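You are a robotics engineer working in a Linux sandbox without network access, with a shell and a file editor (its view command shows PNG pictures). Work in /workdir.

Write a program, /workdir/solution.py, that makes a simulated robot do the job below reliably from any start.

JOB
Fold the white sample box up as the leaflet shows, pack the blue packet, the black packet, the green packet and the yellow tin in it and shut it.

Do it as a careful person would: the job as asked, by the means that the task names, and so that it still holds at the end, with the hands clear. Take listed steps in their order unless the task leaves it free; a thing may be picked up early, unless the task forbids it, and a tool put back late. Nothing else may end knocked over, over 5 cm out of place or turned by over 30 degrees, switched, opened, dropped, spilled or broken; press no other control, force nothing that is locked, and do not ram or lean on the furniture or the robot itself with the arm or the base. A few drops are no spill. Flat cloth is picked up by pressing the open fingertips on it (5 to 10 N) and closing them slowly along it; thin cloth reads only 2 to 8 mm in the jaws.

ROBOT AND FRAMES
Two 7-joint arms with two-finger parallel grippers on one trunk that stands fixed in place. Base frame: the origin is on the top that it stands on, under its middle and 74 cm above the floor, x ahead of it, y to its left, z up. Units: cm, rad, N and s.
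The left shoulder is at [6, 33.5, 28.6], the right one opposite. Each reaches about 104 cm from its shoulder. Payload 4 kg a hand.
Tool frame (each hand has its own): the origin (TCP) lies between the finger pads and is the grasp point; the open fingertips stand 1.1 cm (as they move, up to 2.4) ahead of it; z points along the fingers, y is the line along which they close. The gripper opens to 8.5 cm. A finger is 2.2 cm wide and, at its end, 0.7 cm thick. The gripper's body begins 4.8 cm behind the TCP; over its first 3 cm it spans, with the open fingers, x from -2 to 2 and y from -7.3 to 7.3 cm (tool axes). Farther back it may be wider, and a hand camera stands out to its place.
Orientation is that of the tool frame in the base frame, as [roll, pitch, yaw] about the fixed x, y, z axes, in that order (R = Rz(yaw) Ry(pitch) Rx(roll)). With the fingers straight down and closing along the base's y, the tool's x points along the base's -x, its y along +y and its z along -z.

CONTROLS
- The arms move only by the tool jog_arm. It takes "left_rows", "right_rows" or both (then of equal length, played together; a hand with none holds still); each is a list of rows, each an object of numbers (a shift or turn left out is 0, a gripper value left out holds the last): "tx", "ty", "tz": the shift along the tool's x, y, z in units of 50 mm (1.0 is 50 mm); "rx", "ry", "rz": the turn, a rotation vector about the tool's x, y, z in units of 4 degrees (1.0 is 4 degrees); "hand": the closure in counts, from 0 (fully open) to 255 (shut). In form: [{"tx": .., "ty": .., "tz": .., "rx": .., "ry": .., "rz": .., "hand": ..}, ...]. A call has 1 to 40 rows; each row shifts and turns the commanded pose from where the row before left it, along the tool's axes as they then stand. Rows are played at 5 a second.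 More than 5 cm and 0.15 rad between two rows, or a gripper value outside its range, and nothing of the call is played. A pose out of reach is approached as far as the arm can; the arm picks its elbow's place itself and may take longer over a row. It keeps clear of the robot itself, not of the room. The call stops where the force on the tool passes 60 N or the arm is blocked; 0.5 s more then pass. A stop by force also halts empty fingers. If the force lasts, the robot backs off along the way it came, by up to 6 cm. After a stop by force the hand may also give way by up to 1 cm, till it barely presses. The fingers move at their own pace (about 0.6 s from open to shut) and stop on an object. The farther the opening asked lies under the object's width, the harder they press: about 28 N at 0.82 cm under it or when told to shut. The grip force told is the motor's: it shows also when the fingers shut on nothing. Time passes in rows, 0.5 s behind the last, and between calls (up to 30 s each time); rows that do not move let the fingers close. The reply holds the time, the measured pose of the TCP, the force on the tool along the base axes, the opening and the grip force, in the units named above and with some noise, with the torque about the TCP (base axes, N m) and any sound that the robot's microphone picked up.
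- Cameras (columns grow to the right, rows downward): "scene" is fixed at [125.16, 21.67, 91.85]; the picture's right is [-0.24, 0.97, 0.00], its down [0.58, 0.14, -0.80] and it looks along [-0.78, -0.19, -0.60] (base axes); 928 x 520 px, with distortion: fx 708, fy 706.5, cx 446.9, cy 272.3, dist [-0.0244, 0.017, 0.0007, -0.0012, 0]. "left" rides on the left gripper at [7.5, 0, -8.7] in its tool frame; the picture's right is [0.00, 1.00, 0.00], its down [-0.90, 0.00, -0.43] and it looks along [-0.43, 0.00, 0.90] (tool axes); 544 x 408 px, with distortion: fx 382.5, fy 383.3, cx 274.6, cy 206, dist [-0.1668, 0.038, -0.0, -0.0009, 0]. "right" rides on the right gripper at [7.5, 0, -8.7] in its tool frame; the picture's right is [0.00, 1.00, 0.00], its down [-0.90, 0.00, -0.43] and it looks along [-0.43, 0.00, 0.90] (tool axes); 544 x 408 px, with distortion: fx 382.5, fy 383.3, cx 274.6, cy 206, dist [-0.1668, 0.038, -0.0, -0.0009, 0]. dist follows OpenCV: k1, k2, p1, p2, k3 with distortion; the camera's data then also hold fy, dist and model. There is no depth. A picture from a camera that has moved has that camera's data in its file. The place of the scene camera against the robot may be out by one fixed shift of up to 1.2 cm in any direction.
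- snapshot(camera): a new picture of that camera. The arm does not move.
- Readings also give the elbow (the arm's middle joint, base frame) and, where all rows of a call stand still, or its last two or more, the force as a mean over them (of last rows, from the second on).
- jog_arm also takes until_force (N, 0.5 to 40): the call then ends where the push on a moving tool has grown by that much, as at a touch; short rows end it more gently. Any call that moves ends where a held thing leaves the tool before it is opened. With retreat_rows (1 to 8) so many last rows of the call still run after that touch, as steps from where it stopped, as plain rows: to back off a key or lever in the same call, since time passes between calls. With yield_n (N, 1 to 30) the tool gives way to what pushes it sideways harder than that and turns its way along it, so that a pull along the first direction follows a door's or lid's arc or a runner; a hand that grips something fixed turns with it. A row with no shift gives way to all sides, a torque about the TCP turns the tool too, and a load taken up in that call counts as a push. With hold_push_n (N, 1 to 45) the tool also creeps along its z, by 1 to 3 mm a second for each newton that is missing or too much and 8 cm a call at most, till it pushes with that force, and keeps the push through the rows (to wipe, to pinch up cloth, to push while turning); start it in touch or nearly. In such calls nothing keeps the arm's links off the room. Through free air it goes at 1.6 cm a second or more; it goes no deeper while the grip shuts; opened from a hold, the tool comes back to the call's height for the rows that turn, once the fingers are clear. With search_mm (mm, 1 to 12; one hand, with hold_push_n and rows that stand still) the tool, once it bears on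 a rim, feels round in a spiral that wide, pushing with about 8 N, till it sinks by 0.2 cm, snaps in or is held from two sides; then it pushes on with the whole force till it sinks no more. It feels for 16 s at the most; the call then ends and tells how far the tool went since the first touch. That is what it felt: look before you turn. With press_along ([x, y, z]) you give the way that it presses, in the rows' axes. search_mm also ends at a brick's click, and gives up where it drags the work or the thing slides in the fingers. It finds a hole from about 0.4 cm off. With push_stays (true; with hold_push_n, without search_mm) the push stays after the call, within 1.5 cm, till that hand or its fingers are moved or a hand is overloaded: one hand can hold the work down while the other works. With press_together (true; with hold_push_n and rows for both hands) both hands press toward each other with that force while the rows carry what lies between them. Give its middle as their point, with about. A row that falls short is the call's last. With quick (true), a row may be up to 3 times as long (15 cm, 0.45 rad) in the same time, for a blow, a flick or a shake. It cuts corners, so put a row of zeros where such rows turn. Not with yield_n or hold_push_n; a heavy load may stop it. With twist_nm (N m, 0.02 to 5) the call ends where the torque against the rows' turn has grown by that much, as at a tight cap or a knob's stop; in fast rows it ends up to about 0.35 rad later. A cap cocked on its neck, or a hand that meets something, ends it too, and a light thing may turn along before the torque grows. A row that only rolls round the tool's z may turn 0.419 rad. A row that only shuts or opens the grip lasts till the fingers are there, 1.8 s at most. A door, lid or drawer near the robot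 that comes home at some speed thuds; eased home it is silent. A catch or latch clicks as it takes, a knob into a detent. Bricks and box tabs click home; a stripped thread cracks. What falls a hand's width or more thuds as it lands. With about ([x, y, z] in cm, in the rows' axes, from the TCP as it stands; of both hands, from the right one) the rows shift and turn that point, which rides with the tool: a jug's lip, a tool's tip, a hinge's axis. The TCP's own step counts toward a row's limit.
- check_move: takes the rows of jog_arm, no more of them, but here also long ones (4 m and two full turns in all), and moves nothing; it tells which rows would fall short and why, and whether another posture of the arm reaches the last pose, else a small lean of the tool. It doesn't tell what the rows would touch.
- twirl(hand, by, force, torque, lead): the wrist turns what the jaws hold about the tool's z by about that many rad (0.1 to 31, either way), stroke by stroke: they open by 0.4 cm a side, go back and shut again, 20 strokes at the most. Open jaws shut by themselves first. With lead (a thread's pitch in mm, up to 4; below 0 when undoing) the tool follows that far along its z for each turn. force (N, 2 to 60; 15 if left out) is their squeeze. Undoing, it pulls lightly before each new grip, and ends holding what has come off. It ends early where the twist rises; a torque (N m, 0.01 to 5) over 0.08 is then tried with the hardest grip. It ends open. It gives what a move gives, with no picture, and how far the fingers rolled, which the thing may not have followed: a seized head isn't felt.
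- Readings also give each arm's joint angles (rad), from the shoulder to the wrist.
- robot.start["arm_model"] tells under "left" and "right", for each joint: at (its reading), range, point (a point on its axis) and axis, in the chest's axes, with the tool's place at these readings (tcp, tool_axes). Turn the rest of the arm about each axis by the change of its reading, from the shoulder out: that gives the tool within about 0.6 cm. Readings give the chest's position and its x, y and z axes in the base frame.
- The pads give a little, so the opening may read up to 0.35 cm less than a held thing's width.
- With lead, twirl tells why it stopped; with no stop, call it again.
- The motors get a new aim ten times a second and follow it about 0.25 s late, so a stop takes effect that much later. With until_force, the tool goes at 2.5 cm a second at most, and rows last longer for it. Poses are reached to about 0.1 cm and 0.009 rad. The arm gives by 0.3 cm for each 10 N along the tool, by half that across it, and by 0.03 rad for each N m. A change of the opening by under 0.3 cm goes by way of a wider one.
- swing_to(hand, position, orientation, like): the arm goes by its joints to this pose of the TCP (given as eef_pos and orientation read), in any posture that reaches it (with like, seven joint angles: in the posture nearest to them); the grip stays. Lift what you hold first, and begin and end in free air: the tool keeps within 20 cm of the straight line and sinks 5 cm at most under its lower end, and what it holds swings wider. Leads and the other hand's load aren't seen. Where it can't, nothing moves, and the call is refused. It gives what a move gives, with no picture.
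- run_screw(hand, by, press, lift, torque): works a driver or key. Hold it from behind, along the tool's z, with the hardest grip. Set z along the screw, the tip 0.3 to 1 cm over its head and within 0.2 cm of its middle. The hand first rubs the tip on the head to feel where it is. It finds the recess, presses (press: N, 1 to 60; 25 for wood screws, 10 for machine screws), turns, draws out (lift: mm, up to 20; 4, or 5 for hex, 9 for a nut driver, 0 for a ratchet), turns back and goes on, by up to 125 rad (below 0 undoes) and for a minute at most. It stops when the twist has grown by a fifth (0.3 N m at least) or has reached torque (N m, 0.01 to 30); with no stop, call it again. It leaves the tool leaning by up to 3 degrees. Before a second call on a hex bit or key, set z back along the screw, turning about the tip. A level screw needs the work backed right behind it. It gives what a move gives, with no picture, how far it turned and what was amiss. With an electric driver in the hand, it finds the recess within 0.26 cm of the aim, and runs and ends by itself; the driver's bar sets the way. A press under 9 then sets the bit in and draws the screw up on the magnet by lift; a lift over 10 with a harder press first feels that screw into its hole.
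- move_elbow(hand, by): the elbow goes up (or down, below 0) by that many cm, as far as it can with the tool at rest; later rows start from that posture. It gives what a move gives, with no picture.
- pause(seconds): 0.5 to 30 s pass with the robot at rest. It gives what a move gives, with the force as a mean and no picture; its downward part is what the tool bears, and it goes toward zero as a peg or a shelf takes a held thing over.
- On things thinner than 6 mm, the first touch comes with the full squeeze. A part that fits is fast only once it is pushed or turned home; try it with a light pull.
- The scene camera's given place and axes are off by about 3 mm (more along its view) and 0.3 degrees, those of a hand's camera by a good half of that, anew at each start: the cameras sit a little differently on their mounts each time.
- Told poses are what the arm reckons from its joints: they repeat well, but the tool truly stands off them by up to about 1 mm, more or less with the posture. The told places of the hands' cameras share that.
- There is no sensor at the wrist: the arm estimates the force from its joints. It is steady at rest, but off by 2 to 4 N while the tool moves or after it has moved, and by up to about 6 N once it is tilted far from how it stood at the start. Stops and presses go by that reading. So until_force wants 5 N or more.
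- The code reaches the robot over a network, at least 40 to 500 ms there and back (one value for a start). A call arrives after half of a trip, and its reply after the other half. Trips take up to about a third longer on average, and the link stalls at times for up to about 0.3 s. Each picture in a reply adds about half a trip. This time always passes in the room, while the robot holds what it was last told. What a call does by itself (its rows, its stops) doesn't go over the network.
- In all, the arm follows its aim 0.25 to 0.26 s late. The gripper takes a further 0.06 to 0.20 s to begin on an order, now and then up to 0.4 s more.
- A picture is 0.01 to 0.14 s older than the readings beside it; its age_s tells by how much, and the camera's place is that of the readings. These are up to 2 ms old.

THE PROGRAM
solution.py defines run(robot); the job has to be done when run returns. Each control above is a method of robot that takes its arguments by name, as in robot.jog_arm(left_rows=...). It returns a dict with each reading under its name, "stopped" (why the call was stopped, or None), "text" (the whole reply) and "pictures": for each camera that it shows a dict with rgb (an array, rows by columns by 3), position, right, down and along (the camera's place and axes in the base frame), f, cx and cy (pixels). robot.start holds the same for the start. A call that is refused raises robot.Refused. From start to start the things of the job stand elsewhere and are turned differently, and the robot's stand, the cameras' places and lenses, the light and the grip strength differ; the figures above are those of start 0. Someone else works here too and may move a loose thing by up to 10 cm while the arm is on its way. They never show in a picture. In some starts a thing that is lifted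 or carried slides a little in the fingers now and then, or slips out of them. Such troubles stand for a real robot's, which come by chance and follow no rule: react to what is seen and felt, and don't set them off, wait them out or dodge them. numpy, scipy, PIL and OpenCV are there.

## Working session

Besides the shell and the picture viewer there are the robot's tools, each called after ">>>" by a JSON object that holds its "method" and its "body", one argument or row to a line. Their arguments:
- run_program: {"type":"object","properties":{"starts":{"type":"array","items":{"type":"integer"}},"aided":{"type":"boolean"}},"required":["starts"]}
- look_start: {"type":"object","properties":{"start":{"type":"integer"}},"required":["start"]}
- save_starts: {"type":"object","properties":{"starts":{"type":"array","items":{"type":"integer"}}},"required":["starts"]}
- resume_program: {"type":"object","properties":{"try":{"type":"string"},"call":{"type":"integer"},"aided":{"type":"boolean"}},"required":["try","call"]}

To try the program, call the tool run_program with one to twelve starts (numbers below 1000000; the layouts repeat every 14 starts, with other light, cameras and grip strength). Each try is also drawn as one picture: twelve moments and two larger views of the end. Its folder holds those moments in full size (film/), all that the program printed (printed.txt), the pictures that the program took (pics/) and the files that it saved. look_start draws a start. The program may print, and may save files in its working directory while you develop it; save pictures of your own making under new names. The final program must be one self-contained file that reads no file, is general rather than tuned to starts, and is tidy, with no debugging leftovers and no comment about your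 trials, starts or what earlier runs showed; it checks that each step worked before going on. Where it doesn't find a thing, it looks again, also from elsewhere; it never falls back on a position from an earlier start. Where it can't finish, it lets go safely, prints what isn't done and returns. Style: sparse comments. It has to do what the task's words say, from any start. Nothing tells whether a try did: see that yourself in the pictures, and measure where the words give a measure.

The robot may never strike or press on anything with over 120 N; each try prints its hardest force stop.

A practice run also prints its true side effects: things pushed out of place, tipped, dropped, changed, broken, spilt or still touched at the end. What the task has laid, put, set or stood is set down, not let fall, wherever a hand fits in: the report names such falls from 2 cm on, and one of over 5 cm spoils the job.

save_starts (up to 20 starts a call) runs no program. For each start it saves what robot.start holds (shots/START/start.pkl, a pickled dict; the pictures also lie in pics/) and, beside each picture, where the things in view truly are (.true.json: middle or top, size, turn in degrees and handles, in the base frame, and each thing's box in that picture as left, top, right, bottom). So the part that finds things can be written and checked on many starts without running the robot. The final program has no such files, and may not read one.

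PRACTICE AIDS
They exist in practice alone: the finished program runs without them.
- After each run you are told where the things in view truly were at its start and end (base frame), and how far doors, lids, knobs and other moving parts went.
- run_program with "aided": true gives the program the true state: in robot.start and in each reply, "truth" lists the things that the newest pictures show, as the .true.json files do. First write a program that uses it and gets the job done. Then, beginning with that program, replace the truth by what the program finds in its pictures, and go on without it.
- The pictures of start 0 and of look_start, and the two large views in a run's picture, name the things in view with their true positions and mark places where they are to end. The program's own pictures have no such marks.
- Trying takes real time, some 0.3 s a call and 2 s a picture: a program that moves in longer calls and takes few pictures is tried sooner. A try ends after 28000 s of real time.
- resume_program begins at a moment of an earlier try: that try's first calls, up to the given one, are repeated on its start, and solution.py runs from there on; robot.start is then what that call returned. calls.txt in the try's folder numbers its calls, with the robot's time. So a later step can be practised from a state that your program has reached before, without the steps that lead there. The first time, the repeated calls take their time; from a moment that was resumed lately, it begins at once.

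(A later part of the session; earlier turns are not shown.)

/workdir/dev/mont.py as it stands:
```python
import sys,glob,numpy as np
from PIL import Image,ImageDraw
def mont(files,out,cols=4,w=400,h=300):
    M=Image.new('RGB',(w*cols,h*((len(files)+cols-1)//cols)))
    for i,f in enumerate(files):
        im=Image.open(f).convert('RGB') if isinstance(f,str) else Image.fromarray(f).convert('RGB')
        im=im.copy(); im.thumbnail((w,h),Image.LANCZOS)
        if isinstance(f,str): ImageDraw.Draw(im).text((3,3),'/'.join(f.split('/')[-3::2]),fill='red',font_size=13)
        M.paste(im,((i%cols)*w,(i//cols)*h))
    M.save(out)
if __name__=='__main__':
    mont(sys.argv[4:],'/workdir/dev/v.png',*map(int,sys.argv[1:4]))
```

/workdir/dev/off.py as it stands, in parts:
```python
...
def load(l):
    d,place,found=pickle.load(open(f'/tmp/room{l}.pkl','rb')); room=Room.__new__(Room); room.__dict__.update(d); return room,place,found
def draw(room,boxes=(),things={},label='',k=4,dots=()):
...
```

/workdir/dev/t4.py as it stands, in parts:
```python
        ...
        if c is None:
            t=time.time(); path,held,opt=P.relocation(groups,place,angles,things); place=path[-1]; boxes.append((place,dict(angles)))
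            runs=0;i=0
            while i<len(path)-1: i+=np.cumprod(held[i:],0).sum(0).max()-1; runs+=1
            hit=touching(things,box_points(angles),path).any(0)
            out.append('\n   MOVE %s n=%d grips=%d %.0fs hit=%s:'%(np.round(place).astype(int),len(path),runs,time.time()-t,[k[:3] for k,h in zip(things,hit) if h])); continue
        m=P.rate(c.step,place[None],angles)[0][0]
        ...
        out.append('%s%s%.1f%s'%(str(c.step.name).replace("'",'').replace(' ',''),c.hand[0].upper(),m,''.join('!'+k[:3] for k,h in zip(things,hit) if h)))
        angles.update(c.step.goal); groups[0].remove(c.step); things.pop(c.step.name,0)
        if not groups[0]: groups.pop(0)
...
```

>>> {"method": "run_program", "body": {
  "starts": [0,1,2,3,4,5,6,8,9,10,11,12],
  "aided": true
}}

```text
start 0: the program ran to its end; ended at 83 s after 28 calls; force stops 0; side effects: none; picture: runs/032_start0/film.png
truly, at the start (base frame, cm): white sample box middle [17.6, -13.6, 0.2], turned 115.0 degrees; blue packet middle [28.2, 15.9, 1.0], turned -103.0 degrees; white sample box inside top [17.4, -13.7, 0.3], turned 115.0 degrees; black packet middle [39.5, 23.5, 0.9], turned 2.0 degrees; green packet middle [36.0, 2.6, 1.0], turned 130.0 degrees; yellow tin middle [47.4, 7.4, 0.9], turned -61.0 degrees; white sample box left front ear middle [31.6, -19.5, 0.2], turned to -0.0 degrees (shut 90.0, open 0.0); white sample box inner wall middle [32.1, -6.9, 0.2], turned to -0.0 degrees (shut 90.0, open 0.0); white sample box wall top middle [29.5, -8.1, 0.2], turned to -0.0 degrees (shut 90.0, open 0.0); white sample box front wall middle [26.9, -9.3, 0.2], turned to -0.0 degrees (shut 90.0, open 0.0); white sample box left side middle [22.3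, -23.8, 0.2], turned to 0.0 degrees (shut 90.0, open 0.0); white sample box right front ear middle [22.2, 0.9, 0.2], turned to -0.0 degrees (shut 90.0, open 0.0); white sample box left back ear middle [13.1, -28.1, 0.2], turned to 0.0 degrees (shut 90.0, open 0.0)
truly, at the end (base frame, cm): white sample box middle [17.6, -13.6, 0.2], turned 115.0 degrees; blue packet middle [28.2, 15.9, 1.0], turned -103.0 degrees; white sample box inside top [17.4, -13.7, 0.3], turned 115.0 degrees; black packet middle [39.5, 23.5, 0.9], turned 2.0 degrees; green packet middle [36.0, 2.6, 1.0], turned 130.0 degrees; yellow tin middle [47.4, 7.4, 0.9], turned -61.0 degrees; white sample box left front ear middle [31.6, -19.5, 0.2], turned to -0.0 degrees (shut 90.0, open 0.0); white sample box left side middle [22.3, -23.8, 0.2], turned to 0.0 degrees (shut 90.0, open 0.0)
truly, parts that move: white sample box left front ear turns from 90 (shut) to 0 (open) degrees: -0 at the start, -0 to -0 on the way, -0 at the end; white sample box inner wall turns from 90 (shut) to 0 (open) degrees: -0 at the start, -0 to -0 on the way, -0 at the end; white sample box wall top turns from 90 (shut) to 0 (open) degrees: -0 at the start, -0 to -0 on the way, -0 at the end; white sample box front wall turns from 90 (shut) to 0 (open) degrees: -0 at the start, -0 to -0 on the way, -0 at the end; white sample box left side turns from 90 (shut) to 0 (open) degrees: 0 at the start, 0 to 0 on the way, 0 at the end; white sample box right front ear turns from 90 (shut) to 0 (open) degrees: -0 at the start, -0 to -0 on the way, -0 at the end; white sample box left back ear turns from 90 (shut) to 0 (open) degrees: 0 at the start, 0 to 0 on the way, 0 at the end; white sample box right side turns from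 90 (shut) to 0 (open) degrees: -0 at the start, -0 to -0 on the way, -0 at the end
The box is folded, packed and shut.

start 1: the program ran to its end; ended at 84 s after 27 calls; force stops 0; side effects: none; picture: runs/032_start1/film.png
truly, at the start (base frame, cm): white sample box middle [17.0, -4.1, 0.2], turned -160.0 degrees; blue packet middle [24.3, 20.4, 1.0], turned 63.0 degrees; white sample box inside top [17.1, -4.2, 0.3], turned -160.0 degrees; black packet middle [17.2, 39.5, 0.9], turned 168.0 degrees; green packet middle [8.2, 20.2, 1.0], turned -164.0 degrees; yellow tin middle [17.0, 29.1, 0.9], turned 103.0 degrees; white sample box left side middle [27.5, -0.2, 0.2], turned to -0.0 degrees (shut 90.0, open 0.0); white sample box left front ear middle [23.9, 9.4, 0.2], turned to -0.0 degrees (shut 90.0, open 0.0); white sample box left back ear middle [31.1, -9.7, 0.2], turned to 0.0 degrees (shut 90.0, open 0.0); white sample box front wall middle [13.4, 5.5, 0.2], turned to -0.0 degrees (shut 90.0, open 0.0); white sample box left lid wing middle [33.6, -19.5, 0.2], turned to -0.0 degrees (shut 90.0, open 0.0); white sample box back wall middle [20.6, -13.7, 0.2], turned to -0.0 degrees (shut 90.0, open 0.0); white sample box wall top middle [12.4, 8.2, 0.2], turned to -0.0 degrees (shut 90.0, open 0.0); white sample box inner wall middle [11.4, 10.9, 0.2], turned to -0.0 degrees (shut 90.0, open 0.0); white sample box lid middle [24.0, -22.7, 0.2], turned to -0.0 degrees (shut 90.0, open 0.0); white sample box right side middle [6.5, -8.0, 0.2], turned to -0.0 degrees (shut 90.0, open 0.0)
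truly, at the end (base frame, cm): white sample box middle [17.0, -4.1, 0.2], turned -160.0 degrees; blue packet middle [24.3, 20.4, 1.0], turned 63.0 degrees; white sample box inside top [17.1, -4.2, 0.3], turned -160.0 degrees; black packet middle [17.2, 39.5, 0.9], turned 168.0 degrees; green packet middle [8.2, 20.2, 1.0], turned -164.0 degrees; yellow tin middle [17.0, 29.1, 0.9], turned 103.0 degrees; white sample box lid flap middle [27.2, -31.4, 0.2], turned to 0.0 degrees (shut 90.0, open 0.0); white sample box left lid wing middle [33.6, -19.5, 0.2], turned to -0.0 degrees (shut 90.0, open 0.0); white sample box lid middle [24.0, -22.7, 0.2], turned to -0.0 degrees (shut 90.0, open 0.0)
truly, parts that move: white sample box left side turns from 90 (shut) to 0 (open) degrees: -0 at the start, -0 to -0 on the way, -0 at the end; white sample box left front ear turns from 90 (shut) to 0 (open) degrees: -0 at the start, -0 to -0 on the way, -0 at the end; white sample box left back ear turns from 90 (shut) to 0 (open) degrees: 0 at the start, 0 to 0 on the way, 0 at the end; white sample box front wall turns from 90 (shut) to 0 (open) degrees: -0 at the start, -0 to -0 on the way, -0 at the end; white sample box left lid wing turns from 90 (shut) to 0 (open) degrees: -0 at the start, -0 to -0 on the way, -0 at the end; white sample box back wall turns from 90 (shut) to 0 (open) degrees: -0 at the start, -0 to -0 on the way, -0 at the end; white sample box wall top turns from 90 (shut) to 0 (open) degrees: -0 at the start, -0 to -0 on the way, -0 at the end; white sample box inner wall turns from 90 (shut) to 0 (open) degrees: -0 at the start, -0 to -0 on the way, -0 at the end
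The box is folded, packed and shut.

start 2: the program ran to its end; ended at 81 s after 28 calls; force stops 0; side effects: none; picture: runs/032_start2/film.png
truly, at the start (base frame, cm): white sample box middle [53.2, 14.3, 0.2], turned -175.0 degrees; blue packet middle [46.5, 48.9, 1.0], turned 28.0 degrees; white sample box inside top [53.2, 14.1, 0.3], turned -175.0 degrees; black packet middle [48.5, 38.6, 0.9], turned 121.0 degrees; green packet middle [58.2, 46.3, 1.0], turned 162.0 degrees; yellow tin middle [58.8, 56.2, 0.9], turned -67.0 degrees; leaflet middle [20.0, -5.5, 13.3], turned 94.0 degrees; white sample box right back ear middle [42.9, 3.2, 0.2], turned to 0.0 degrees (shut 90.0, open 0.0); white sample box right side middle [42.0, 13.4, 0.2], turned to -0.0 degrees (shut 90.0, open 0.0); white sample box right lid wing middle [44.7, -6.7, 0.2], turned to 0.0 degrees (shut 90.0, open 0.0); white sample box back wall middle [54.0, 4.1, 0.2], turned to -0.0 degrees (shut 90.0, open 0.0); white sample box right front ear middle [41.2, 23.6, 0.2], turned to -0.0 degrees (shut 90.0, open 0.0); white sample box lid middle [54.8, -5.6, 0.2], turned to -0.0 degrees (shut 90.0, open 0.0); white sample box front wall middle [52.3, 24.5, 0.2], turned to -0.0 degrees (shut 90.0, open 0.0); white sample box lid flap middle [55.6, -14.8, 0.2], turned to 0.0 degrees (shut 90.0, open 0.0); white sample box wall top middle [52.1, 27.4, 0.2], turned to -0.0 degrees (shut 90.0, open 0.0)
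truly, at the end (base frame, cm): white sample box middle [53.2, 14.3, 0.2], turned -175.0 degrees; blue packet middle [46.5, 48.9, 1.0], turned 28.0 degrees; white sample box inside top [53.2, 14.1, 0.3], turned -175.0 degrees; black packet middle [48.5, 38.6, 0.9], turned 121.0 degrees; green packet middle [58.2, 46.3, 1.0], turned 162.0 degrees; yellow tin middle [58.8, 56.2, 0.9], turned -67.0 degrees; black nozzle holder middle [37.0, -43.0, 2.6], turned -90.0 degrees; red suction cup middle [43.0, -34.0, 0.9], turned -90.0 degrees; green seal ring middle [49.0, -43.0, 1.5], turned -90.0 degrees; seal rest middle [49.0, -43.0, 0.8], turned 90.0 degrees; white sample box inner wall middle [51.9, 30.2, 0.2], turned to -0.0 degrees (shut 90.0, open 0.0); white sample box right front ear middle [41.2, 23.6, 0.2], turned to -0.0 degrees (shut 90.0, open 0.0); white sample box wall top middle [52.1, 27.4, 0.2], turned to -0.0 degrees (shut 90.0, open 0.0); white sample box front wall middle [52.3, 24.5, 0.2], turned to -0.0 degrees (shut 90.0, open 0.0); grey end plate middle [41.0, -64.0, 1.8], turned 90.0 degrees
truly, parts that move: white sample box right back ear turns from 90 (shut) to 0 (open) degrees: 0 at the start, 0 to 0 on the way, 0 at the end; white sample box right side turns from 90 (shut) to 0 (open) degrees: -0 at the start, -0 to -0 on the way, -0 at the end; white sample box right lid wing turns from 90 (shut) to 0 (open) degrees: 0 at the start, 0 to 0 on the way, 0 at the end; white sample box back wall turns from 90 (shut) to 0 (open) degrees: -0 at the start, -0 to -0 on the way, -0 at the end; white sample box right front ear turns from 90 (shut) to 0 (open) degrees: -0 at the start, -0 to -0 on the way, -0 at the end; white sample box lid turns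 from 90 (shut) to 0 (open) degrees: -0 at the start, -0 to -0 on the way, -0 at the end; white sample box front wall turns from 90 (shut) to 0 (open) degrees: -0 at the start, -0 to -0 on the way, -0 at the end; white sample box lid flap turns from 90 (shut) to 0 (open) degrees: 0 at the start, 0 to 0 on the way, 0 at the end
The box is folded, packed and shut.

start 3: the program ran to its end; ended at 77 s after 28 calls; force stops 0; side effects: none; picture: runs/032_start3/film.png
truly, at the start (base frame, cm): white sample box middle [52.5, 17.0, 0.2], turned 176.0 degrees; blue packet middle [46.6, 55.0, 1.0], turned 81.0 degrees; white sample box inside top [52.5, 16.9, 0.3], turned 176.0 degrees; black packet middle [49.0, 46.0, 0.9], turned 76.0 degrees; green packet middle [37.4, 41.7, 1.0], turned -86.0 degrees; yellow tin middle [57.4, 53.3, 0.9], turned 143.0 degrees; leaflet middle [18.8, 3.8, 13.3], turned 100.0 degrees; white sample box right back ear middle [40.6, 7.8, 0.2], turned to 0.0 degrees (shut 90.0, open 0.0); white sample box right lid wing middle [40.9, -2.4, 0.2], turned to 0.0 degrees (shut 90.0, open 0.0); white sample box right side middle [41.4, 17.9, 0.2], turned to -0.0 degrees (shut 90.0, open 0.0); white sample box back wall middle [51.8, 6.8, 0.2], turned to -0.0 degrees (shut 90.0, open 0.0); white sample box lid middle [51.0, -2.8, 0.2], turned to -0.0 degrees (shut 90.0, open 0.0); white sample box right front ear middle [42.2, 28.1, 0.2], turned to -0.0 degrees (shut 90.0, open 0.0); white sample box lid flap middle [50.3, -12.0, 0.2], turned to 0.0 degrees (shut 90.0, open 0.0); white sample box left back ear middle [62.9, 6.0, 0.2], turned to 0.0 degrees (shut 90.0, open 0.0); white sample box left lid wing middle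 [61.1, -3.9, 0.2], turned to 0.0 degrees (shut 90.0, open 0.0)
truly, at the end (base frame, cm): white sample box middle [52.5, 17.0, 0.2], turned 176.0 degrees; blue packet middle [46.6, 55.0, 1.0], turned 81.0 degrees; white sample box inside top [52.5, 16.9, 0.3], turned 176.0 degrees; black packet middle [49.0, 46.0, 0.9], turned 76.0 degrees; green packet middle [37.4, 41.7, 1.0], turned -86.0 degrees; yellow tin middle [57.4, 53.3, 0.9], turned 143.0 degrees; black nozzle holder middle [37.0, -43.0, 2.6], turned -90.0 degrees; red suction cup middle [43.0, -34.0, 0.9], turned -90.0 degrees; green seal ring middle [49.0, -43.0, 1.5], turned -90.0 degrees; seal rest middle [49.0, -43.0, 0.8], turned 90.0 degrees; white sample box right front ear middle [42.2, 28.1, 0.2], turned to -0.0 degrees (shut 90.0, open 0.0); white sample box inner wall middle [53.8, 33.0, 0.2], turned to -0.0 degrees (shut 90.0, open 0.0); white sample box wall top middle [53.5, 30.1, 0.2], turned to -0.0 degrees (shut 90.0, open 0.0); white sample box front wall middle [53.3, 27.2, 0.2], turned to -0.0 degrees (shut 90.0, open 0.0); grey end plate middle [41.0, -64.0, 1.8], turned 90.0 degrees; white sample box right side middle [41.4, 17.9, 0.2], turned to -0.0 degrees (shut 90.0, open 0.0)
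truly, parts that move: white sample box right back ear turns from 90 (shut) to 0 (open) degrees: 0 at the start, 0 to 0 on the way, 0 at the end; white sample box right lid wing turns from 90 (shut) to 0 (open) degrees: 0 at the start, 0 to 0 on the way, 0 at the end; white sample box right side turns from 90 (shut) to 0 (open) degrees: -0 at the start, -0 to -0 on the way, -0 at the end; white sample box back wall turns from 90 (shut) to 0 (open) degrees: -0 at the start, -0 to -0 on the way, -0 at the end; white sample box lid turns from 90 (shut) to 0 (open) degrees: -0 at the start, -0 to -0 on the way, -0 at the end; white sample box right front ear turns from 90 (shut) to 0 (open) degrees: -0 at the start, -0 to -0 on the way, -0 at the end; white sample box lid flap turns from 90 (shut) to 0 (open) degrees: 0 at the start, 0 to 0 on the way, 0 at the end; white sample box left back ear turns from 90 (shut) to 0 (open) degrees: 0 at the start, 0 to 0 on the way, 0 at the end
The box is folded, packed and shut.

start 4: the program ran to its end; ended at 81 s after 30 calls; force stops 0; side effects: none; picture: runs/032_start4/film.png
truly, at the start (base frame, cm): white sample box middle [23.4, -28.4, 0.2], turned 43.0 degrees; blue packet middle [43.9, -49.1, 1.0], turned -65.0 degrees; white sample box inside top [23.3, -28.2, 0.3], turned 43.0 degrees; black packet middle [36.5, -51.3, 0.9], turned -43.0 degrees; green packet middle [45.0, -19.1, 1.0], turned 74.0 degrees; yellow tin middle [25.6, -57.4, 0.9], turned 0.0 degrees; leaflet middle [27.0, 8.3, 13.3], turned -55.0 degrees; white sample box right front ear middle [38.6, -28.1, 0.2], turned to -0.0 degrees (shut 90.0, open 0.0); white sample box inner wall middle [34.4, -40.0, 0.2],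 turned to -0.0 degrees (shut 90.0, open 0.0); white sample box wall top middle [32.4, -37.9, 0.2], turned to -0.0 degrees (shut 90.0, open 0.0); white sample box front wall middle [30.4, -35.8, 0.2], turned to -0.0 degrees (shut 90.0, open 0.0); white sample box right side middle [31.6, -20.7, 0.2], turned to -0.0 degrees (shut 90.0, open 0.0); white sample box right back ear middle [24.5, -13.3, 0.2], turned to 0.0 degrees (shut 90.0, open 0.0); white sample box right lid wing middle [16.9, -6.7, 0.2], turned to 0.0 degrees (shut 90.0, open 0.0); white sample box left side middle [15.3, -36.1, 0.2], turned to 0.0 degrees (shut 90.0, open 0.0); white sample box back wall middle [16.4, -20.9, 0.2], turned to -0.0 degrees (shut 90.0, open 0.0)
truly, at the end (base frame, cm): white sample box middle [23.4, -28.4, 0.2], turned 43.0 degrees; blue packet middle [43.9, -49.1, 1.0], turned -65.0 degrees; white sample box inside top [23.3, -28.2, 0.3], turned 43.0 degrees; black packet middle [36.5, -51.3, 0.9], turned -43.0 degrees; green packet middle [45.0, -19.1, 1.0], turned 74.0 degrees; yellow tin middle [25.6, -57.4, 0.9], turned 0.0 degrees; white sample box inner wall middle [34.4, -40.0, 0.2], turned to -0.0 degrees (shut 90.0, open 0.0); white sample box wall top middle [32.4, -37.9, 0.2], turned to -0.0 degrees (shut 90.0, open 0.0); white sample box front wall middle [30.4, -35.8, 0.2], turned to -0.0 degrees (shut 90.0, open 0.0); white sample box right front ear middle [38.6, -28.1, 0.2], turned to -0.0 degrees (shut 90.0, open 0.0); white sample box left front ear middle [22.3, -43.5, 0.2], turned to -0.0 degrees (shut 90.0, open 0.0); white sample box right side middle [31.6, -20.7, 0.2], turned to -0.0 degrees (shut 90.0, open 0.0)
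truly, parts that move: white sample box right front ear turns from 90 (shut) to 0 (open) degrees: -0 at the start, -0 to -0 on the way, -0 at the end; white sample box inner wall turns from 90 (shut) to 0 (open) degrees: -0 at the start, -0 to -0 on the way, -0 at the end; white sample box wall top turns from 90 (shut) to 0 (open) degrees: -0 at the start, -0 to -0 on the way, -0 at the end; white sample box front wall turns from 90 (shut) to 0 (open) degrees: -0 at the start, -0 to -0 on the way, -0 at the end; white sample box right side turns from 90 (shut) to 0 (open) degrees: -0 at the start, -0 to -0 on the way, -0 at the end; white sample box right back ear turns from 90 (shut) to 0 (open) degrees: 0 at the start, 0 to 0 on the way, 0 at the end; white sample box right lid wing turns from 90 (shut) to 0 (open) degrees: 0 at the start, 0 to 0 on the way, 0 at the end; white sample box left side turns from 90 (shut) to 0 (open) degrees: 0 at the start, 0 to 0 on the way, 0 at the end
The box is folded, packed and shut.

start 5: the program ran to its end; ended at 81 s after 29 calls; force stops 0; side effects: none; picture: runs/032_start5/film.png
truly, at the start (base frame, cm): white sample box middle [13.4, -16.3, 0.2], turned 33.0 degrees; white sample box inside top [13.4, -16.1, 0.3], turned 33.0 degrees; black packet middle [31.7, -34.6, 0.9], turned -74.0 degrees; green packet middle [39.3, -39.4, 1.0], turned -49.0 degrees; leaflet middle [26.5, 8.0, 13.3], turned -49.0 degrees; white sample box right front ear middle [28.4, -18.8, 0.2], turned to -0.0 degrees (shut 90.0, open 0.0); white sample box inner wall middle [22.1, -29.6, 0.2], turned to -0.0 degrees (shut 90.0, open 0.0); white sample box right side middle [22.9, -10.2, 0.2], turned to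 -0.0 degrees (shut 90.0, open 0.0); white sample box wall top middle [20.6, -27.3, 0.2], turned to -0.0 degrees (shut 90.0, open 0.0); white sample box front wall middle [19.0, -24.8, 0.2], turned to -0.0 degrees (shut 90.0, open 0.0); white sample box right back ear middle [17.3, -1.6, 0.2], turned to 0.0 degrees (shut 90.0, open 0.0)
truly, at the end (base frame, cm): white sample box middle [13.4, -16.3, 0.2], turned 33.0 degrees; blue packet middle [28.7, -50.5, 1.0], turned 32.0 degrees; white sample box inside top [13.4, -16.1, 0.3], turned 33.0 degrees; black packet middle [31.7, -34.6, 0.9], turned -74.0 degrees; green packet middle [39.3, -39.4, 1.0], turned -49.0 degrees; yellow tin middle [23.9, -43.2, 0.9], turned 92.0 degrees; white sample box inner wall middle [22.1, -29.6, 0.2], turned to -0.0 degrees (shut 90.0, open 0.0); white sample box wall top middle [20.6, -27.3, 0.2], turned to -0.0 degrees (shut 90.0, open 0.0); white sample box right front ear middle [28.4, -18.8, 0.2], turned to -0.0 degrees (shut 90.0, open 0.0)
truly, parts that move: white sample box right front ear turns from 90 (shut) to 0 (open) degrees: -0 at the start, -0 to -0 on the way, -0 at the end; white sample box inner wall turns from 90 (shut) to 0 (open) degrees: -0 at the start, -0 to -0 on the way, -0 at the end; white sample box right side turns from 90 (shut) to 0 (open) degrees: -0 at the start, -0 to -0 on the way, -0 at the end; white sample box wall top turns from 90 (shut) to 0 (open) degrees: -0 at the start, -0 to -0 on the way, -0 at the end; white sample box front wall turns from 90 (shut) to 0 (open) degrees: -0 at the start, -0 to -0 on the way, -0 at the end; white sample box right back ear turns from 90 (shut) to 0 (open) degrees: 0 at the start, 0 to 0 on the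 way, 0 at the end; white sample box right lid wing turns from 90 (shut) to 0 (open) degrees: 0 at the start, 0 to 0 on the way, 0 at the end; white sample box back wall turns from 90 (shut) to 0 (open) degrees: -0 at the start, -0 to -0 on the way, -0 at the end
The box is folded, packed and shut.

start 6: the program ran to its end; ended at 79 s after 27 calls; force stops 0; side effects: none; picture: runs/032_start6/film.png
truly, at the start (base frame, cm): white sample box middle [51.4, 2.6, 0.2], turned -157.0 degrees; blue packet middle [55.5, 30.8, 1.0], turned 26.0 degrees; white sample box inside top [51.5, 2.4, 0.3], turned -157.0 degrees; black packet middle [55.7, 39.6, 0.9], turned 57.0 degrees; green packet middle [41.2, 34.3, 1.0], turned 163.0 degrees; yellow tin middle [31.4, 30.2, 0.9], turned -103.0 degrees; white sample box right front ear middle [37.1, 7.6, 0.2], turned to -0.0 degrees (shut 90.0, open 0.0); leaflet middle [18.5, -4.0, 13.3], turned 88.0 degrees; white sample box right side middle [41.1, -1.8, 0.2], turned to -0.0 degrees (shut 90.0, open 0.0); white sample box front wall middle [47.4, 12.0, 0.2], turned to -0.0 degrees (shut 90.0, open 0.0); white sample box wall top middle [46.3, 14.6, 0.2], turned to -0.0 degrees (shut 90.0, open 0.0); white sample box inner wall middle [45.2, 17.3, 0.2], turned to -0.0 degrees (shut 90.0, open 0.0); white sample box right back ear middle [45.1, -11.2, 0.2], turned to 0.0 degrees (shut 90.0, open 0.0); white sample box back wall middle [55.4, -6.8, 0.2], turned to -0.0 degrees (shut 90.0, open 0.0); white sample box left front ear middle [57.7, 16.4, 0.2], turned to -0.0 degrees (shut 90.0, open 0.0); white sample box left side middle [61.7, 7.0, 0.2], turned to -0.0 degrees (shut 90.0,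 open 0.0)
truly, at the end (base frame, cm): white sample box middle [51.4, 2.6, 0.2], turned -157.0 degrees; blue packet middle [55.5, 30.8, 1.0], turned 26.0 degrees; white sample box inside top [51.5, 2.4, 0.3], turned -157.0 degrees; black packet middle [55.7, 39.6, 0.9], turned 57.0 degrees; green packet middle [41.2, 34.3, 1.0], turned 163.0 degrees; yellow tin middle [31.4, 30.2, 0.9], turned -103.0 degrees; red suction cup middle [43.0, -44.0, 0.9], turned -90.0 degrees; black nozzle holder middle [37.0, -53.0, 2.6], turned -90.0 degrees; green seal ring middle [49.0, -53.0, 1.5], turned -90.0 degrees; seal rest middle [49.0, -53.0, 0.8], turned 90.0 degrees; white sample box right lid wing middle [50.0, -20.0, 0.2], turned to 0.0 degrees (shut 90.0, open 0.0); white sample box inner wall middle [45.2, 17.3, 0.2], turned to -0.0 degrees (shut 90.0, open 0.0)
truly, parts that move: white sample box right front ear turns from 90 (shut) to 0 (open) degrees: -0 at the start, -0 to -0 on the way, -0 at the end; white sample box right side turns from 90 (shut) to 0 (open) degrees: -0 at the start, -0 to -0 on the way, -0 at the end; white sample box front wall turns from 90 (shut) to 0 (open) degrees: -0 at the start, -0 to -0 on the way, -0 at the end; white sample box wall top turns from 90 (shut) to 0 (open) degrees: -0 at the start, -0 to -0 on the way, -0 at the end; white sample box inner wall turns from 90 (shut) to 0 (open) degrees: -0 at the start, -0 to -0 on the way, -0 at the end; white sample box right back ear turns from 90 (shut) to 0 (open) degrees: 0 at the start, 0 to 0 on the way, 0 at the end; white sample box back wall turns from 90 (shut) to 0 (open) degrees: -0 at the start, -0 to -0 on the way, -0 at the end; white sample box left front ear turns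 from 90 (shut) to 0 (open) degrees: -0 at the start, -0 to -0 on the way, -0 at the end
The box is folded, packed and shut.

start 8: the program ran to its end; ended at 86 s after 26 calls; force stops 0; side effects: none; picture: runs/032_start8/film.png
truly, at the start (base frame, cm): white sample box middle [23.9, 0.4, 0.2], turned 161.0 degrees; blue packet middle [46.9, 22.1, 1.0], turned -132.0 degrees; white sample box inside top [23.8, 0.2, 0.3], turned 161.0 degrees; black packet middle [39.3, 15.0, 0.9], turned 98.0 degrees; green packet middle [23.9, 27.3, 1.0], turned -176.0 degrees; yellow tin middle [41.2, 29.8, 0.9], turned 13.0 degrees; white sample box left side middle [34.5, -3.3, 0.2], turned to 0.0 degrees (shut 90.0, open 0.0); white sample box left front ear middle [37.8, 6.4, 0.2], turned to -0.0 degrees (shut 90.0, open 0.0); white sample box left back ear middle [31.1, -12.9, 0.2], turned to 0.0 degrees (shut 90.0, open 0.0); white sample box front wall middle [27.2, 10.1, 0.2], turned to -0.0 degrees (shut 90.0, open 0.0); white sample box back wall middle [20.5, -9.3, 0.2], turned to -0.0 degrees (shut 90.0, open 0.0); white sample box wall top middle [28.1, 12.8, 0.2], turned to -0.0 degrees (shut 90.0, open 0.0); white sample box inner wall middle [29.1, 15.5, 0.2], turned to -0.0 degrees (shut 90.0, open 0.0); white sample box left lid wing middle [26.9, -22.0, 0.2], turned to 0.0 degrees (shut 90.0, open 0.0); white sample box lid middle [17.4, -18.4, 0.2], turned to -0.0 degrees (shut 90.0, open 0.0); white sample box right side middle [13.3, 4.1, 0.2], turned to -0.0 degrees (shut 90.0, open 0.0)
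truly, at the end (base frame, cm): white sample box middle [23.9, 0.4, 0.2], turned 161.0 degrees; blue packet middle [46.9, 22.1, 1.0], turned -132.0 degrees; white sample box inside top [23.8, 0.2, 0.3], turned 161.0 degrees; black packet middle [39.3, 15.0, 0.9], turned 98.0 degrees; green packet middle [23.9, 27.3, 1.0], turned -176.0 degrees; yellow tin middle [41.2, 29.8, 0.9], turned 13.0 degrees; white sample box left lid wing middle [26.9, -22.0, 0.2], turned to 0.0 degrees (shut 90.0, open 0.0)
truly, parts that move: white sample box left side turns from 90 (shut) to 0 (open) degrees: 0 at the start, 0 to 0 on the way, 0 at the end; white sample box left front ear turns from 90 (shut) to 0 (open) degrees: -0 at the start, -0 to -0 on the way, -0 at the end; white sample box left back ear turns from 90 (shut) to 0 (open) degrees: 0 at the start, 0 to 0 on the way, 0 at the end; white sample box front wall turns from 90 (shut) to 0 (open) degrees: -0 at the start, -0 to -0 on the way, -0 at the end; white sample box back wall turns from 90 (shut) to 0 (open) degrees: -0 at the start, -0 to -0 on the way, -0 at the end; white sample box wall top turns from 90 (shut) to 0 (open) degrees: -0 at the start, -0 to -0 on the way, -0 at the end; white sample box inner wall turns from 90 (shut) to 0 (open) degrees: -0 at the start, -0 to -0 on the way, -0 at the end; white sample box left lid wing turns from 90 (shut) to 0 (open) degrees: 0 at the start, 0 to 0 on the way, 0 at the end
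The box is folded, packed and shut.

start 9: the program ran to its end; ended at 80 s after 27 calls; force stops 0; side effects: none; picture: runs/032_start9/film.png
truly, at the start (base frame, cm): white sample box middle [50.6, 11.6, 0.2], turned 160.0 degrees; blue packet middle [59.3, 45.4, 1.0], turned -92.0 degrees; white sample box inside top [50.6, 11.4, 0.3], turned 160.0 degrees; black packet middle [52.9, 36.4, 0.9], turned 36.0 degrees; green packet middle [32.2, 41.6, 1.0], turned -13.0 degrees; yellow tin middle [50.1, 53.6, 0.9], turned -165.0 degrees; leaflet middle [19.9, -4.7, 13.3], turned 92.0 degrees; white sample box right back ear middle [36.6, 5.8, 0.2], turned to 0.0 degrees (shut 90.0, open 0.0); white sample box right lid wing middle [34.3, -4.1, 0.2], turned to 0.0 degrees (shut 90.0, open 0.0); white sample box back wall middle [47.2, 2.0, 0.2], turned to -0.0 degrees (shut 90.0, open 0.0); white sample box lid middle [43.9, -7.2, 0.2], turned to -0.0 degrees (shut 90.0, open 0.0); white sample box right side middle [40.1, 15.4, 0.2], turned to -0.0 degrees (shut 90.0, open 0.0); white sample box lid flap middle [40.8, -15.9, 0.2], turned to 0.0 degrees (shut 90.0, open 0.0); white sample box left back ear middle [57.7, -1.8, 0.2], turned to 0.0 degrees (shut 90.0, open 0.0); white sample box left lid wing middle [53.4, -10.9, 0.2], turned to 0.0 degrees (shut 90.0, open 0.0); white sample box right front ear middle [43.5, 25.0, 0.2], turned to -0.0 degrees (shut 90.0, open 0.0)
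truly, at the end (base frame, cm): white sample box middle [50.6, 11.6, 0.2], turned 160.0 degrees; blue packet middle [59.3, 45.4, 1.0], turned -92.0 degrees; white sample box inside top [50.6, 11.4, 0.3], turned 160.0 degrees; black packet middle [52.9, 36.4, 0.9], turned 36.0 degrees; green packet middle [32.2, 41.6, 1.0], turned -13.0 degrees; yellow tin middle [50.1, 53.6, 0.9], turned -165.0 degrees; black nozzle holder middle [37.0, -43.0, 2.6], turned -90.0 degrees; red suction cup middle [43.0, -34.0, 0.9], turned -90.0 degrees; green seal ring middle [49.0, -43.0, 1.5], turned -90.0 degrees; seal rest middle [49.0, -43.0, 0.8], turned 90.0 degrees; white sample box right front ear middle [43.5, 25.0, 0.2], turned to -0.0 degrees (shut 90.0, open 0.0); white sample box inner wall middle [56.0, 26.6, 0.2], turned to -0.0 degrees (shut 90.0, open 0.0); grey end plate middle [41.0, -64.0, 1.8], turned 90.0 degrees; white sample box wall top middle [55.0, 23.9, 0.2], turned to -0.0 degrees (shut 90.0, open 0.0); white sample box front wall middle [54.1, 21.2, 0.2], turned to -0.0 degrees (shut 90.0, open 0.0); white sample box lid flap middle [40.8, -15.9, 0.2], turned to 0.0 degrees (shut 90.0, open 0.0)
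truly, parts that move: white sample box right back ear turns from 90 (shut) to 0 (open) degrees: 0 at the start, 0 to 0 on the way, 0 at the end; white sample box right lid wing turns from 90 (shut) to 0 (open) degrees: 0 at the start, 0 to 0 on the way, 0 at the end; white sample box back wall turns from 90 (shut) to 0 (open) degrees: -0 at the start, -0 to -0 on the way, -0 at the end; white sample box lid turns from 90 (shut) to 0 (open) degrees: -0 at the start, -0 to -0 on the way, -0 at the end; white sample box right side turns from 90 (shut) to 0 (open) degrees: -0 at the start, -0 to -0 on the way, -0 at the end; white sample box lid flap turns from 90 (shut) to 0 (open) degrees: 0 at the start, 0 to 0 on the way, 0 at the end; white sample box left back ear turns from 90 (shut) to 0 (open) degrees: 0 at the start, 0 to 0 on the way, 0 at the end; white sample box left lid wing turns from 90 (shut) to 0 (open) degrees: 0 at the start, 0 to 0 on the way, 0 at the end
The box is folded, packed and shut.

start 10: the program ran to its end; ended at 84 s after 30 calls; force stops 0; side effects: none; picture: runs/032_start10/film.png
truly, at the start (base frame, cm): white sample box middle [12.2, -15.3, 0.2], turned 145.0 degrees; blue packet middle [39.7, 2.4, 1.0], turned 106.0 degrees; white sample box inside top [12.1, -15.4, 0.3], turned 145.0 degrees; black packet middle [4.0, 10.5, 0.9], turned -104.0 degrees; green packet middle [32.0, 9.2, 1.0], turned 93.0 degrees; yellow tin middle [26.0, 16.2, 0.9], turned 25.0 degrees; white sample box left front ear middle [27.2, -13.4, 0.2], turned to -0.0 degrees (shut 90.0, open 0.0); white sample box left side middle [21.3, -21.8, 0.2], turned to 0.0 degrees (shut 90.0, open 0.0); white sample box inner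 wall middle [21.4, -2.2, 0.2], turned to -0.0 degrees (shut 90.0, open 0.0); white sample box wall top middle [19.7, -4.6, 0.2], turned to -0.0 degrees (shut 90.0, open 0.0); white sample box left back ear middle [15.4, -30.1, 0.2], turned to 0.0 degrees (shut 90.0, open 0.0); white sample box front wall middle [18.1, -6.9, 0.2], turned to -0.0 degrees (shut 90.0, open 0.0)
truly, at the end (base frame, cm): white sample box middle [12.2, -15.3, 0.2], turned 145.0 degrees; blue packet middle [39.7, 2.4, 1.0], turned 106.0 degrees; white sample box inside top [12.1, -15.4, 0.3], turned 145.0 degrees; black packet middle [4.0, 10.5, 0.9], turned -104.0 degrees; green packet middle [32.0, 9.2, 1.0], turned 93.0 degrees; yellow tin middle [26.0, 16.2, 0.9], turned 25.0 degrees
truly, parts that move: white sample box left front ear turns from 90 (shut) to 0 (open) degrees: -0 at the start, -0 to -0 on the way, -0 at the end; white sample box left side turns from 90 (shut) to 0 (open) degrees: 0 at the start, 0 to 0 on the way, 0 at the end; white sample box inner wall turns from 90 (shut) to 0 (open) degrees: -0 at the start, -0 to -0 on the way, -0 at the end; white sample box wall top turns from 90 (shut) to 0 (open) degrees: -0 at the start, -0 to -0 on the way, -0 at the end; white sample box left back ear turns from 90 (shut) to 0 (open) degrees: 0 at the start, 0 to 0 on the way, 0 at the end; white sample box front wall turns from 90 (shut) to 0 (open) degrees: -0 at the start, -0 to -0 on the way, -0 at the end; white sample box back wall turns from 90 (shut) to 0 (open) degrees: -0 at the start, -0 to -0 on the way, -0 at the end; white sample box right side turns from 90 (shut) to 0 (open) degrees: -0 at the start, -0 to -0 on the way, -0 at the end
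The box is folded, packed and shut.

start 11: the program ran to its end; ended at 81 s after 26 calls; force stops 0; side effects: none; picture: runs/032_start11/film.png
truly, at the start (base frame, cm): white sample box middle [19.9, -7.7, 0.2], turned -161.0 degrees; blue packet middle [28.6, 16.1, 1.0], turned 104.0 degrees; white sample box inside top [19.9, -7.9, 0.3], turned -161.0 degrees; black packet middle [27.9, 28.1, 0.9], turned -35.0 degrees; green packet middle [1.5, 24.2, 1.0], turned -175.0 degrees; yellow tin middle [17.9, 22.7, 0.9], turned 78.0 degrees; white sample box left side middle [30.5, -4.1, 0.2], turned to 0.0 degrees (shut 90.0, open 0.0); white sample box left front ear middle [27.2, 5.6, 0.2], turned to -0.0 degrees (shut 90.0, open 0.0); white sample box left back ear middle [33.8, -13.8, 0.2], turned to 0.0 degrees (shut 90.0, open 0.0); white sample box front wall middle [16.6, 2.0, 0.2], turned to -0.0 degrees (shut 90.0, open 0.0); white sample box wall top middle [15.7, 4.7, 0.2], turned to -0.0 degrees (shut 90.0, open 0.0); white sample box back wall middle [23.2, -17.4, 0.2], turned to -0.0 degrees (shut 90.0, open 0.0); white sample box inner wall middle [14.8, 7.4, 0.2], turned to -0.0 degrees (shut 90.0, open 0.0); white sample box left lid wing middle [36.0, -23.6, 0.2], turned to 0.0 degrees (shut 90.0, open 0.0); white sample box lid middle [26.3, -26.6, 0.2], turned to -0.0 degrees (shut 90.0, open 0.0); white sample box right side middle [9.3, -11.3, 0.2], turned to -0.0 degrees (shut 90.0, open 0.0)
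truly, at the end (base frame, cm): white sample box middle [19.9, -7.7, 0.2], turned -161.0 degrees; blue packet middle [28.6, 16.1, 1.0], turned 104.0 degrees; white sample box inside top [19.9, -7.9, 0.3], turned -161.0 degrees; black packet middle [27.9, 28.1, 0.9], turned -35.0 degrees; green packet middle [1.5, 24.2, 1.0], turned -175.0 degrees; yellow tin middle [17.9, 22.7, 0.9], turned 78.0 degrees; white sample box lid flap middle [29.2, -35.3, 0.2], turned to 0.0 degrees (shut 90.0, open 0.0); white sample box left lid wing middle [36.0, -23.6, 0.2], turned to 0.0 degrees (shut 90.0, open 0.0); white sample box lid middle [26.3, -26.6, 0.2], turned to -0.0 degrees (shut 90.0, open 0.0)
truly, parts that move: white sample box left side turns from 90 (shut) to 0 (open) degrees: 0 at the start, 0 to 0 on the way, 0 at the end; white sample box left front ear turns from 90 (shut) to 0 (open) degrees: -0 at the start, -0 to -0 on the way, -0 at the end; white sample box left back ear turns from 90 (shut) to 0 (open) degrees: 0 at the start, 0 to 0 on the way, 0 at the end; white sample box front wall turns from 90 (shut) to 0 (open) degrees: -0 at the start, -0 to -0 on the way, -0 at the end; white sample box wall top turns from 90 (shut) to 0 (open) degrees: -0 at the start, -0 to -0 on the way, -0 at the end; white sample box back wall turns from 90 (shut) to 0 (open) degrees: -0 at the start, -0 to -0 on the way, -0 at the end; white sample box inner wall turns from 90 (shut) to 0 (open) degrees: -0 at the start, -0 to -0 on the way, -0 at the end; white sample box left lid wing turns from 90 (shut) to 0 (open) degrees: 0 at the start, 0 to 0 on the way, 0 at the end
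The box is folded, packed and shut.

start 12: the program ran to its end; ended at 76 s after 26 calls; force stops 0; side effects: none; picture: runs/032_start12/film.png
truly, at the start (base frame, cm): white sample box middle [10.7, -12.7, 0.2], turned 142.0 degrees; blue packet middle [33.4, -12.9, 1.0], turned -136.0 degrees; white sample box inside top [10.6, -12.8, 0.3], turned 142.0 degrees; black packet middle [12.2, 11.3, 0.9], turned -162.0 degrees; green packet middle [26.6, 7.0, 1.0], turned -69.0 degrees; yellow tin middle [35.1, -2.1, 0.9], turned 135.0 degrees; white sample box inner wall middle [20.5, -0.1, 0.2], turned to -0.0 degrees (shut 90.0, open 0.0); white sample box wall top middle [18.8, -2.3, 0.2], turned to -0.0 degrees (shut 90.0, open 0.0); white sample box left front ear middle [25.9, -11.4, 0.2], turned to -0.0 degrees (shut 90.0, open 0.0); white sample box front wall middle [17.0, -4.6, 0.2], turned to -0.0 degrees (shut 90.0, open 0.0)
truly, at the end (base frame, cm): white sample box middle [10.7, -12.7, 0.2], turned 142.0 degrees; blue packet middle [33.4, -12.9, 1.0], turned -136.0 degrees; white sample box inside top [10.6, -12.8, 0.3], turned 142.0 degrees; black packet middle [12.2, 11.3, 0.9], turned -162.0 degrees; green packet middle [26.6, 7.0, 1.0], turned -69.0 degrees; yellow tin middle [35.1, -2.1, 0.9], turned 135.0 degrees
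truly, parts that move: white sample box inner wall turns from 90 (shut) to 0 (open) degrees: -0 at the start, -0 to -0 on the way, -0 at the end; white sample box wall top turns from 90 (shut) to 0 (open) degrees: -0 at the start, -0 to -0 on the way, -0 at the end; white sample box left front ear turns from 90 (shut) to 0 (open) degrees: -0 at the start, -0 to -0 on the way, -0 at the end; white sample box front wall turns from 90 (shut) to 0 (open) degrees: -0 at the start, -0 to -0 on the way, -0 at the end; white sample box left side turns from 90 (shut) to 0 (open) degrees: 0 at the start, 0 to 0 on the way, 0 at the end; white sample box left back ear turns from 90 (shut) to 0 (open) degrees: 0 at the start, 0 to 0 on the way, 0 at the end; white sample box back wall turns from 90 (shut) to 0 (open) degrees: -0 at the start, -0 to -0 on the way, -0 at the end; white sample box lid turns from 90 (shut) to 0 (open) degrees: -0 at the start, -0 to -0 on the way, -0 at the end
The box is folded, packed and shut.
```

```bash
cd /workdir/dev; grep -h "survey\|>>\|Error" ../runs/032_*/log.txt | cut -c1-170
python3 - <<'EOF'
import glob,pickle
for d in glob.glob('/workdir/runs/032_start*'):
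    s=pickle.load(open(sorted(glob.glob(d+'/state*.pkl'))[0],'rb')); pickle.dump((s['room'],s['place'],s['things']),open('/tmp/room%s.pkl'%d.split('start')[1],'wb'))
EOF
mkdir -p rooms; cp /tmp/room*.pkl rooms/; sed -i 's#/tmp/room#/workdir/dev/rooms/room#' off.py
sed -i "s/things.pop(c.step.name,0)/things.pop(c.step.name,0)/; s/place=path\[-1\];/place=path[-1]; place[2]=wrap(place[2]);/; s/^            hit=touching(things,box_points(angles),path).any(0)/            hit=touching(things,box_points(angles),path).any(0); old=dict(things); things={k:v for (k,v),h in zip(old.items(),hit) if not h}/; s/for k,h in zip(things,hit) if h\])); continue/for k,h in zip(old,hit) if h])); continue/" t4.py
sed -i "s/out.append('%s%s%.1f%s'%(str(c.step.name).replace(\"'\",'').replace(' ',''),/out.append('%s%s%.1f%s'%(c.step.name[:3] if isinstance(c.step.name,str) else c.step.name[0][0]+''.join('-+'[x>0] for x in c.step.name[1:]),/" t4.py
export OMP_NUM_THREADS=1; timeout 550 python3 t4.py 2 3 6 9 4 5 > a.txt 2>&1 & timeout 550 python3 t4.py 0 1 8 10 11 12; wait; cat a.txt; python3 -c "
from PIL import Image
a,b=Image.open('v0.png'),Image.open('v2.png'); M=Image.new('RGB',(a.width,a.height*2)); M.paste(a,(0,0)); M.paste(b,(0,a.height)); M.resize((1400,1467)).save('v.png')"
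```

```text
     >> 12 move_elbow right hand out of reach, approached as far as the arm can: row 1
     >> 23 move_elbow left hand out of reach, approached as far as the arm can: row 1
     >> 26 move_elbow left hand out of reach, approached as far as the arm can: row 1
[27 73s 166r] survey at [ 17.7 -13.6 115. ] err [-0.04 -0.17] 0.0 blu [28 16 78] bla [40 24  2] gre [ 36   3 129] yel [47  7  0]
     >> 20 move_elbow right hand out of reach, approached as far as the arm can: row 1
[26 74s 145r] survey at [  17.    -3.9 -159.6] err [-0.04 -0.11] 0.4 blu [24 20 63] bla [ 17  39 -14] gre [ 8 20 16] yel [17 29  0]
     >> 5 move_elbow right hand out of reach, approached as far as the arm can: row 1
     >> 13 move_elbow right hand out of reach, approached as far as the arm can: row 1
     >> 24 move_elbow left hand out of reach, approached as far as the arm can: row 1
     >> 28 move_elbow left hand out of reach, approached as far as the arm can: row 1
[29 74s 145r] survey at [ 12.2 -15.3 144.8] err [-0.01  0.03] -0.2 blu [ 40   2 106] bla [ 4 11 77] gre [32  9 92] yel [26 16  0]
[25 74s 135r] survey at [  19.8   -7.8 -161.7] err [0.05 0.09] -0.7 blu [ 29  16 104] bla [ 28  28 144] gre [ 1 25  8] yel [18 23  0]
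     >> 24 move_elbow right hand out of reach, approached as far as the arm can: row 1
[25 70s 142r] survey at [ 10.9 -12.4 142.1] err [ 0.02 -0.3 ] 0.1 blu [ 33 -13  45] bla [12 11 18] gre [ 26   7 108] yel [35 -2  0]
     >> 20 move_elbow right hand out of reach, approached as far as the arm can: row 1
     >> 26 move_elbow left hand out of reach, approached as far as the arm can: row 1
[27 75s 141r] survey at [  53.1   14.4 -175.4] err [ 0.05 -0.1 ] -0.4 blu [46 49 28] bla [ 48  39 122] gre [ 58  46 162] yel [59 56  0]
     >> 6 move_elbow right hand out of reach, approached as far as the arm can: row 1
     >> 26 move_elbow left hand out of reach, approached as far as the arm can: row 1
[27 71s 112r] survey at [ 52.6  17.  175.6] err [-0.06  0.05] -0.4 blu [47 55 81] bla [49 46 75] gre [37 42 94] yel [57 53 30]
     >> 6 move_elbow right hand out of reach, approached as far as the arm can: row 1
     >> 11 move_elbow right hand out of reach, approached as far as the arm can: row 1
     >> 15 move_elbow right hand out of reach, approached as far as the arm can: row 1
     >> 26 move_elbow right hand out of reach, approached as far as the arm can: row 1
[29 74s 127r] survey at [ 23.4 -28.3  43.3] err [0.02 0.02] 0.3 blu [ 44 -49 115] bla [ 36 -51 138] gre [ 45 -19  72] yel [ 25 -58  30]
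     >> 6 move_elbow right hand out of reach, approached as far as the arm can: row 1
     >> 14 move_elbow right hand out of reach, approached as far as the arm can: row 1
     >> 25 move_elbow right hand out of reach, approached as far as the arm can: row 1
[28 70s 141r] survey at [ 13.5 -16.2  33.4] err [-0. -0.] 0.4 blu [ 29 -51  33] bla [ 32 -35 106] gre [ 39 -39 129] yel [ 24 -43  30]
     >> 13 move_elbow left hand out of reach, approached as far as the arm can: row 1
[26 71s 155r] survey at [  51.3    2.6 -157.1] err [ 0.12 -0.08] -0.1 blu [56 31 24] bla [56 40 56] gre [ 41  34 166] yel [31 30  0]
[25 77s 160r] survey at [ 23.8   0.5 160.8] err [ 0.08 -0.09] -0.2 blu [47 22 48] bla [39 15 98] gre [24 27  4] yel [41 30  0]
     >> 6 move_elbow right hand out of reach, approached as far as the arm can: row 1
[26 72s 129r] survey at [ 50.5  11.8 160.2] err [ 0.26 -0.15] 0.2 blu [59 45 88] bla [53 36 40] gre [ 32  42 166] yel [50 54  0]
0 s-L0.8 
   MOVE [ 24 -10  75] n=5 grips=1 15s hit=['gre']: s+L2.3 e--L2.5 e-+L2.5 e+-L2.5 e++L2.5 innL2.1 froR2.0 
   MOVE [ 18 -20 -35] n=12 grips=1 11s hit=['blu']: flaL2.5 w-R2.4 w+L2.4 bluL2.5 blaL2.5 greL2.5 yelL2.5 
   MOVE [38  0 -5] n=11 grips=1 4s hit=[]: lidL2.5
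1 s-R2.4 
   MOVE [  29  -18 -180] n=8 grips=1 6s hit=[]: s+L1.3 e--L2.5 e-+R2.5 e+-L2.5 e++L2.4 innL2.3 
   MOVE [ 29 -24 160] n=4 grips=1 5s hit=[]: froL1.9 
   MOVE [ 11 -16 -40] n=17 grips=2 7s hit=[]: flaL2.5 w+L2.1 w-R2.0 bluL2.4 blaL2.5 greL2.5 yelL2.5 
   MOVE [23 36 10] n=27 grips=1 3s hit=[]: lidL1.7
8 s-R2.5!bla 
   MOVE [ 48  22 161] n=14 grips=1 17s hit=['blu', 'bla', 'yel']: s+R1.5 e--L2.5 e+-L2.5 e++L2.5 e-+R2.5 innL1.9 froL1.2 flaR2.5 w+R2.4 w-R1.9 bluL2.5 blaL2.5 greL2.5 yelL2.5 lidR1.8
10 
   MOVE [ 26  -5 145] n=8 grips=1 1s hit=['blu', 'gre']: s-R2.5 s+R2.4 e--L2.5 e-+L2.5 e+-L2.5 e++L2.2 innL2.5 
   MOVE [ 40   5 125] n=8 grips=1 4s hit=[]: froL1.7 w+R2.3 flaL2.3 w-L2.1 bluL2.5 blaL2.5 greL2.5 yelL2.5 
   MOVE [  40    5 -175] n=7 grips=1 3s hit=[]: lidR2.5
11 s-L2.3 
   MOVE [ 30 -14 168] n=6 grips=1 8s hit=[]: s+L1.8 e--L2.5 e+-L2.5 e++L2.5 e-+R2.4 innL2.4 froL2.0 
   MOVE [ 16 -20 -32] n=17 grips=1 9s hit=[]: flaL2.5!blu w-R2.4 w+L2.1 bluL2.4 blaL2.5 greL2.5 yelL2.5 
   MOVE [28 28 -2] n=25 grips=1 4s hit=[]: lidL1.9
12 
   MOVE [ 29 -14 142] n=10 grips=1 2s hit=['blu', 'gre', 'yel']: s-R2.5 s+L2.4 e+-L2.5 e++L2.5 e--L2.4 e-+L2.4 innL2.4 
   MOVE [ 37   0 122] n=8 grips=1 6s hit=[]: froL1.8 flaL1.9 w-L1.3 
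   MOVE [  35    6 -178] n=7 grips=1 6s hit=[]: w+L1.6 bluL2.5 blaL2.5 greL2.5 yelL2.5 lidR1.5
2 s-L2.4 s+L1.2 e-+L2.5 e+-L2.5 e++L2.5 e--L2.4 innL2.4!bla 
   MOVE [ 53  34 175] n=11 grips=1 10s hit=['blu', 'bla', 'gre']: froL1.4!yel flaR2.5 w-L2.4 w+R1.3 bluL1.6 blaL1.6 greL1.6 yelL1.6 
   MOVE [ 55  30 175] n=3 grips=1 10s hit=[]: lidR2.5
3 s-L2.1 s+R2.0 e--L2.5 e-+L2.5 e+-L2.5 e++L2.5 innL2.4 
   MOVE [ 53  37 176] n=11 grips=1 9s hit=['blu', 'bla', 'yel']: froL1.6 flaR2.5 w-L2.4 w+R1.3 bluL2.5 blaL2.5 greL2.5 yelL2.5 lidR2.5
6 s-L2.4 
   MOVE [  55  -15 -157] n=10 grips=1 15s hit=[]: s+L2.3 e+-L2.5 e++R2.5 e-+R2.5 e--R2.4 innL2.5 froL1.2 
   MOVE [ 55  -1 173] n=8 grips=1 15s hit=[]: w+L2.4 flaR2.4 w-R2.3 bluL2.5 blaL2.5 greL2.5 yelL2.5 lidR2.5
9 s-L2.2 s+R2.2 e--L2.2 e-+R2.2 e+-L2.2 
   MOVE [ 52  36 170] n=13 grips=1 11s hit=['blu', 'bla', 'yel']: e++L2.5 innL1.5 froL1.9 flaR2.5 w-L2.2 w+R1.7 bluL2.5 blaL2.5 greL2.5 yelL2.5 lidR2.5
4 
   MOVE [ 21 -32  43] n=3 grips=1 1s hit=[]: s+L2.3 
   MOVE [ 47 -32  83] n=14 grips=1 4s hit=['blu', 'gre']: s-R2.4 e--R2.5 e-+R2.5 e+-R2.5 e++R2.5 
   MOVE [ 33 -48 -17] n=13 grips=1 4s hit=['bla', 'yel']: innR1.3 froR1.6 w-L2.4 flaL1.9 w+R1.2 bluR2.4 blaR2.5 greR2.5 yelR2.4 
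   MOVE [ 37 -38 -27] n=6 grips=1 3s hit=[]: lidL1.8
5 
   MOVE [  5 -22  33] n=5 grips=1 1s hit=[]: s+L2.1 
   MOVE [  5 -22   3] n=4 grips=1 7s hit=[]: s-L2.3 e++L2.5 
   MOVE [ -5 -18  23] n=6 grips=1 10s hit=[]: e--L2.1 e-+L2.1 
   MOVE [ 39 -48  -7] n=30 grips=2 9s hit=['blu', 'bla', 'gre', 'yel']: e+-R2.5 innR2.3 froR1.9 w+R2.4 w-L2.3 flaL2.1 bluR2.5 blaR2.5 greR2.5 yelR2.5 
   MOVE [ 43 -36 -17] n=7 grips=1 5s hit=[]: lidL2.5
```

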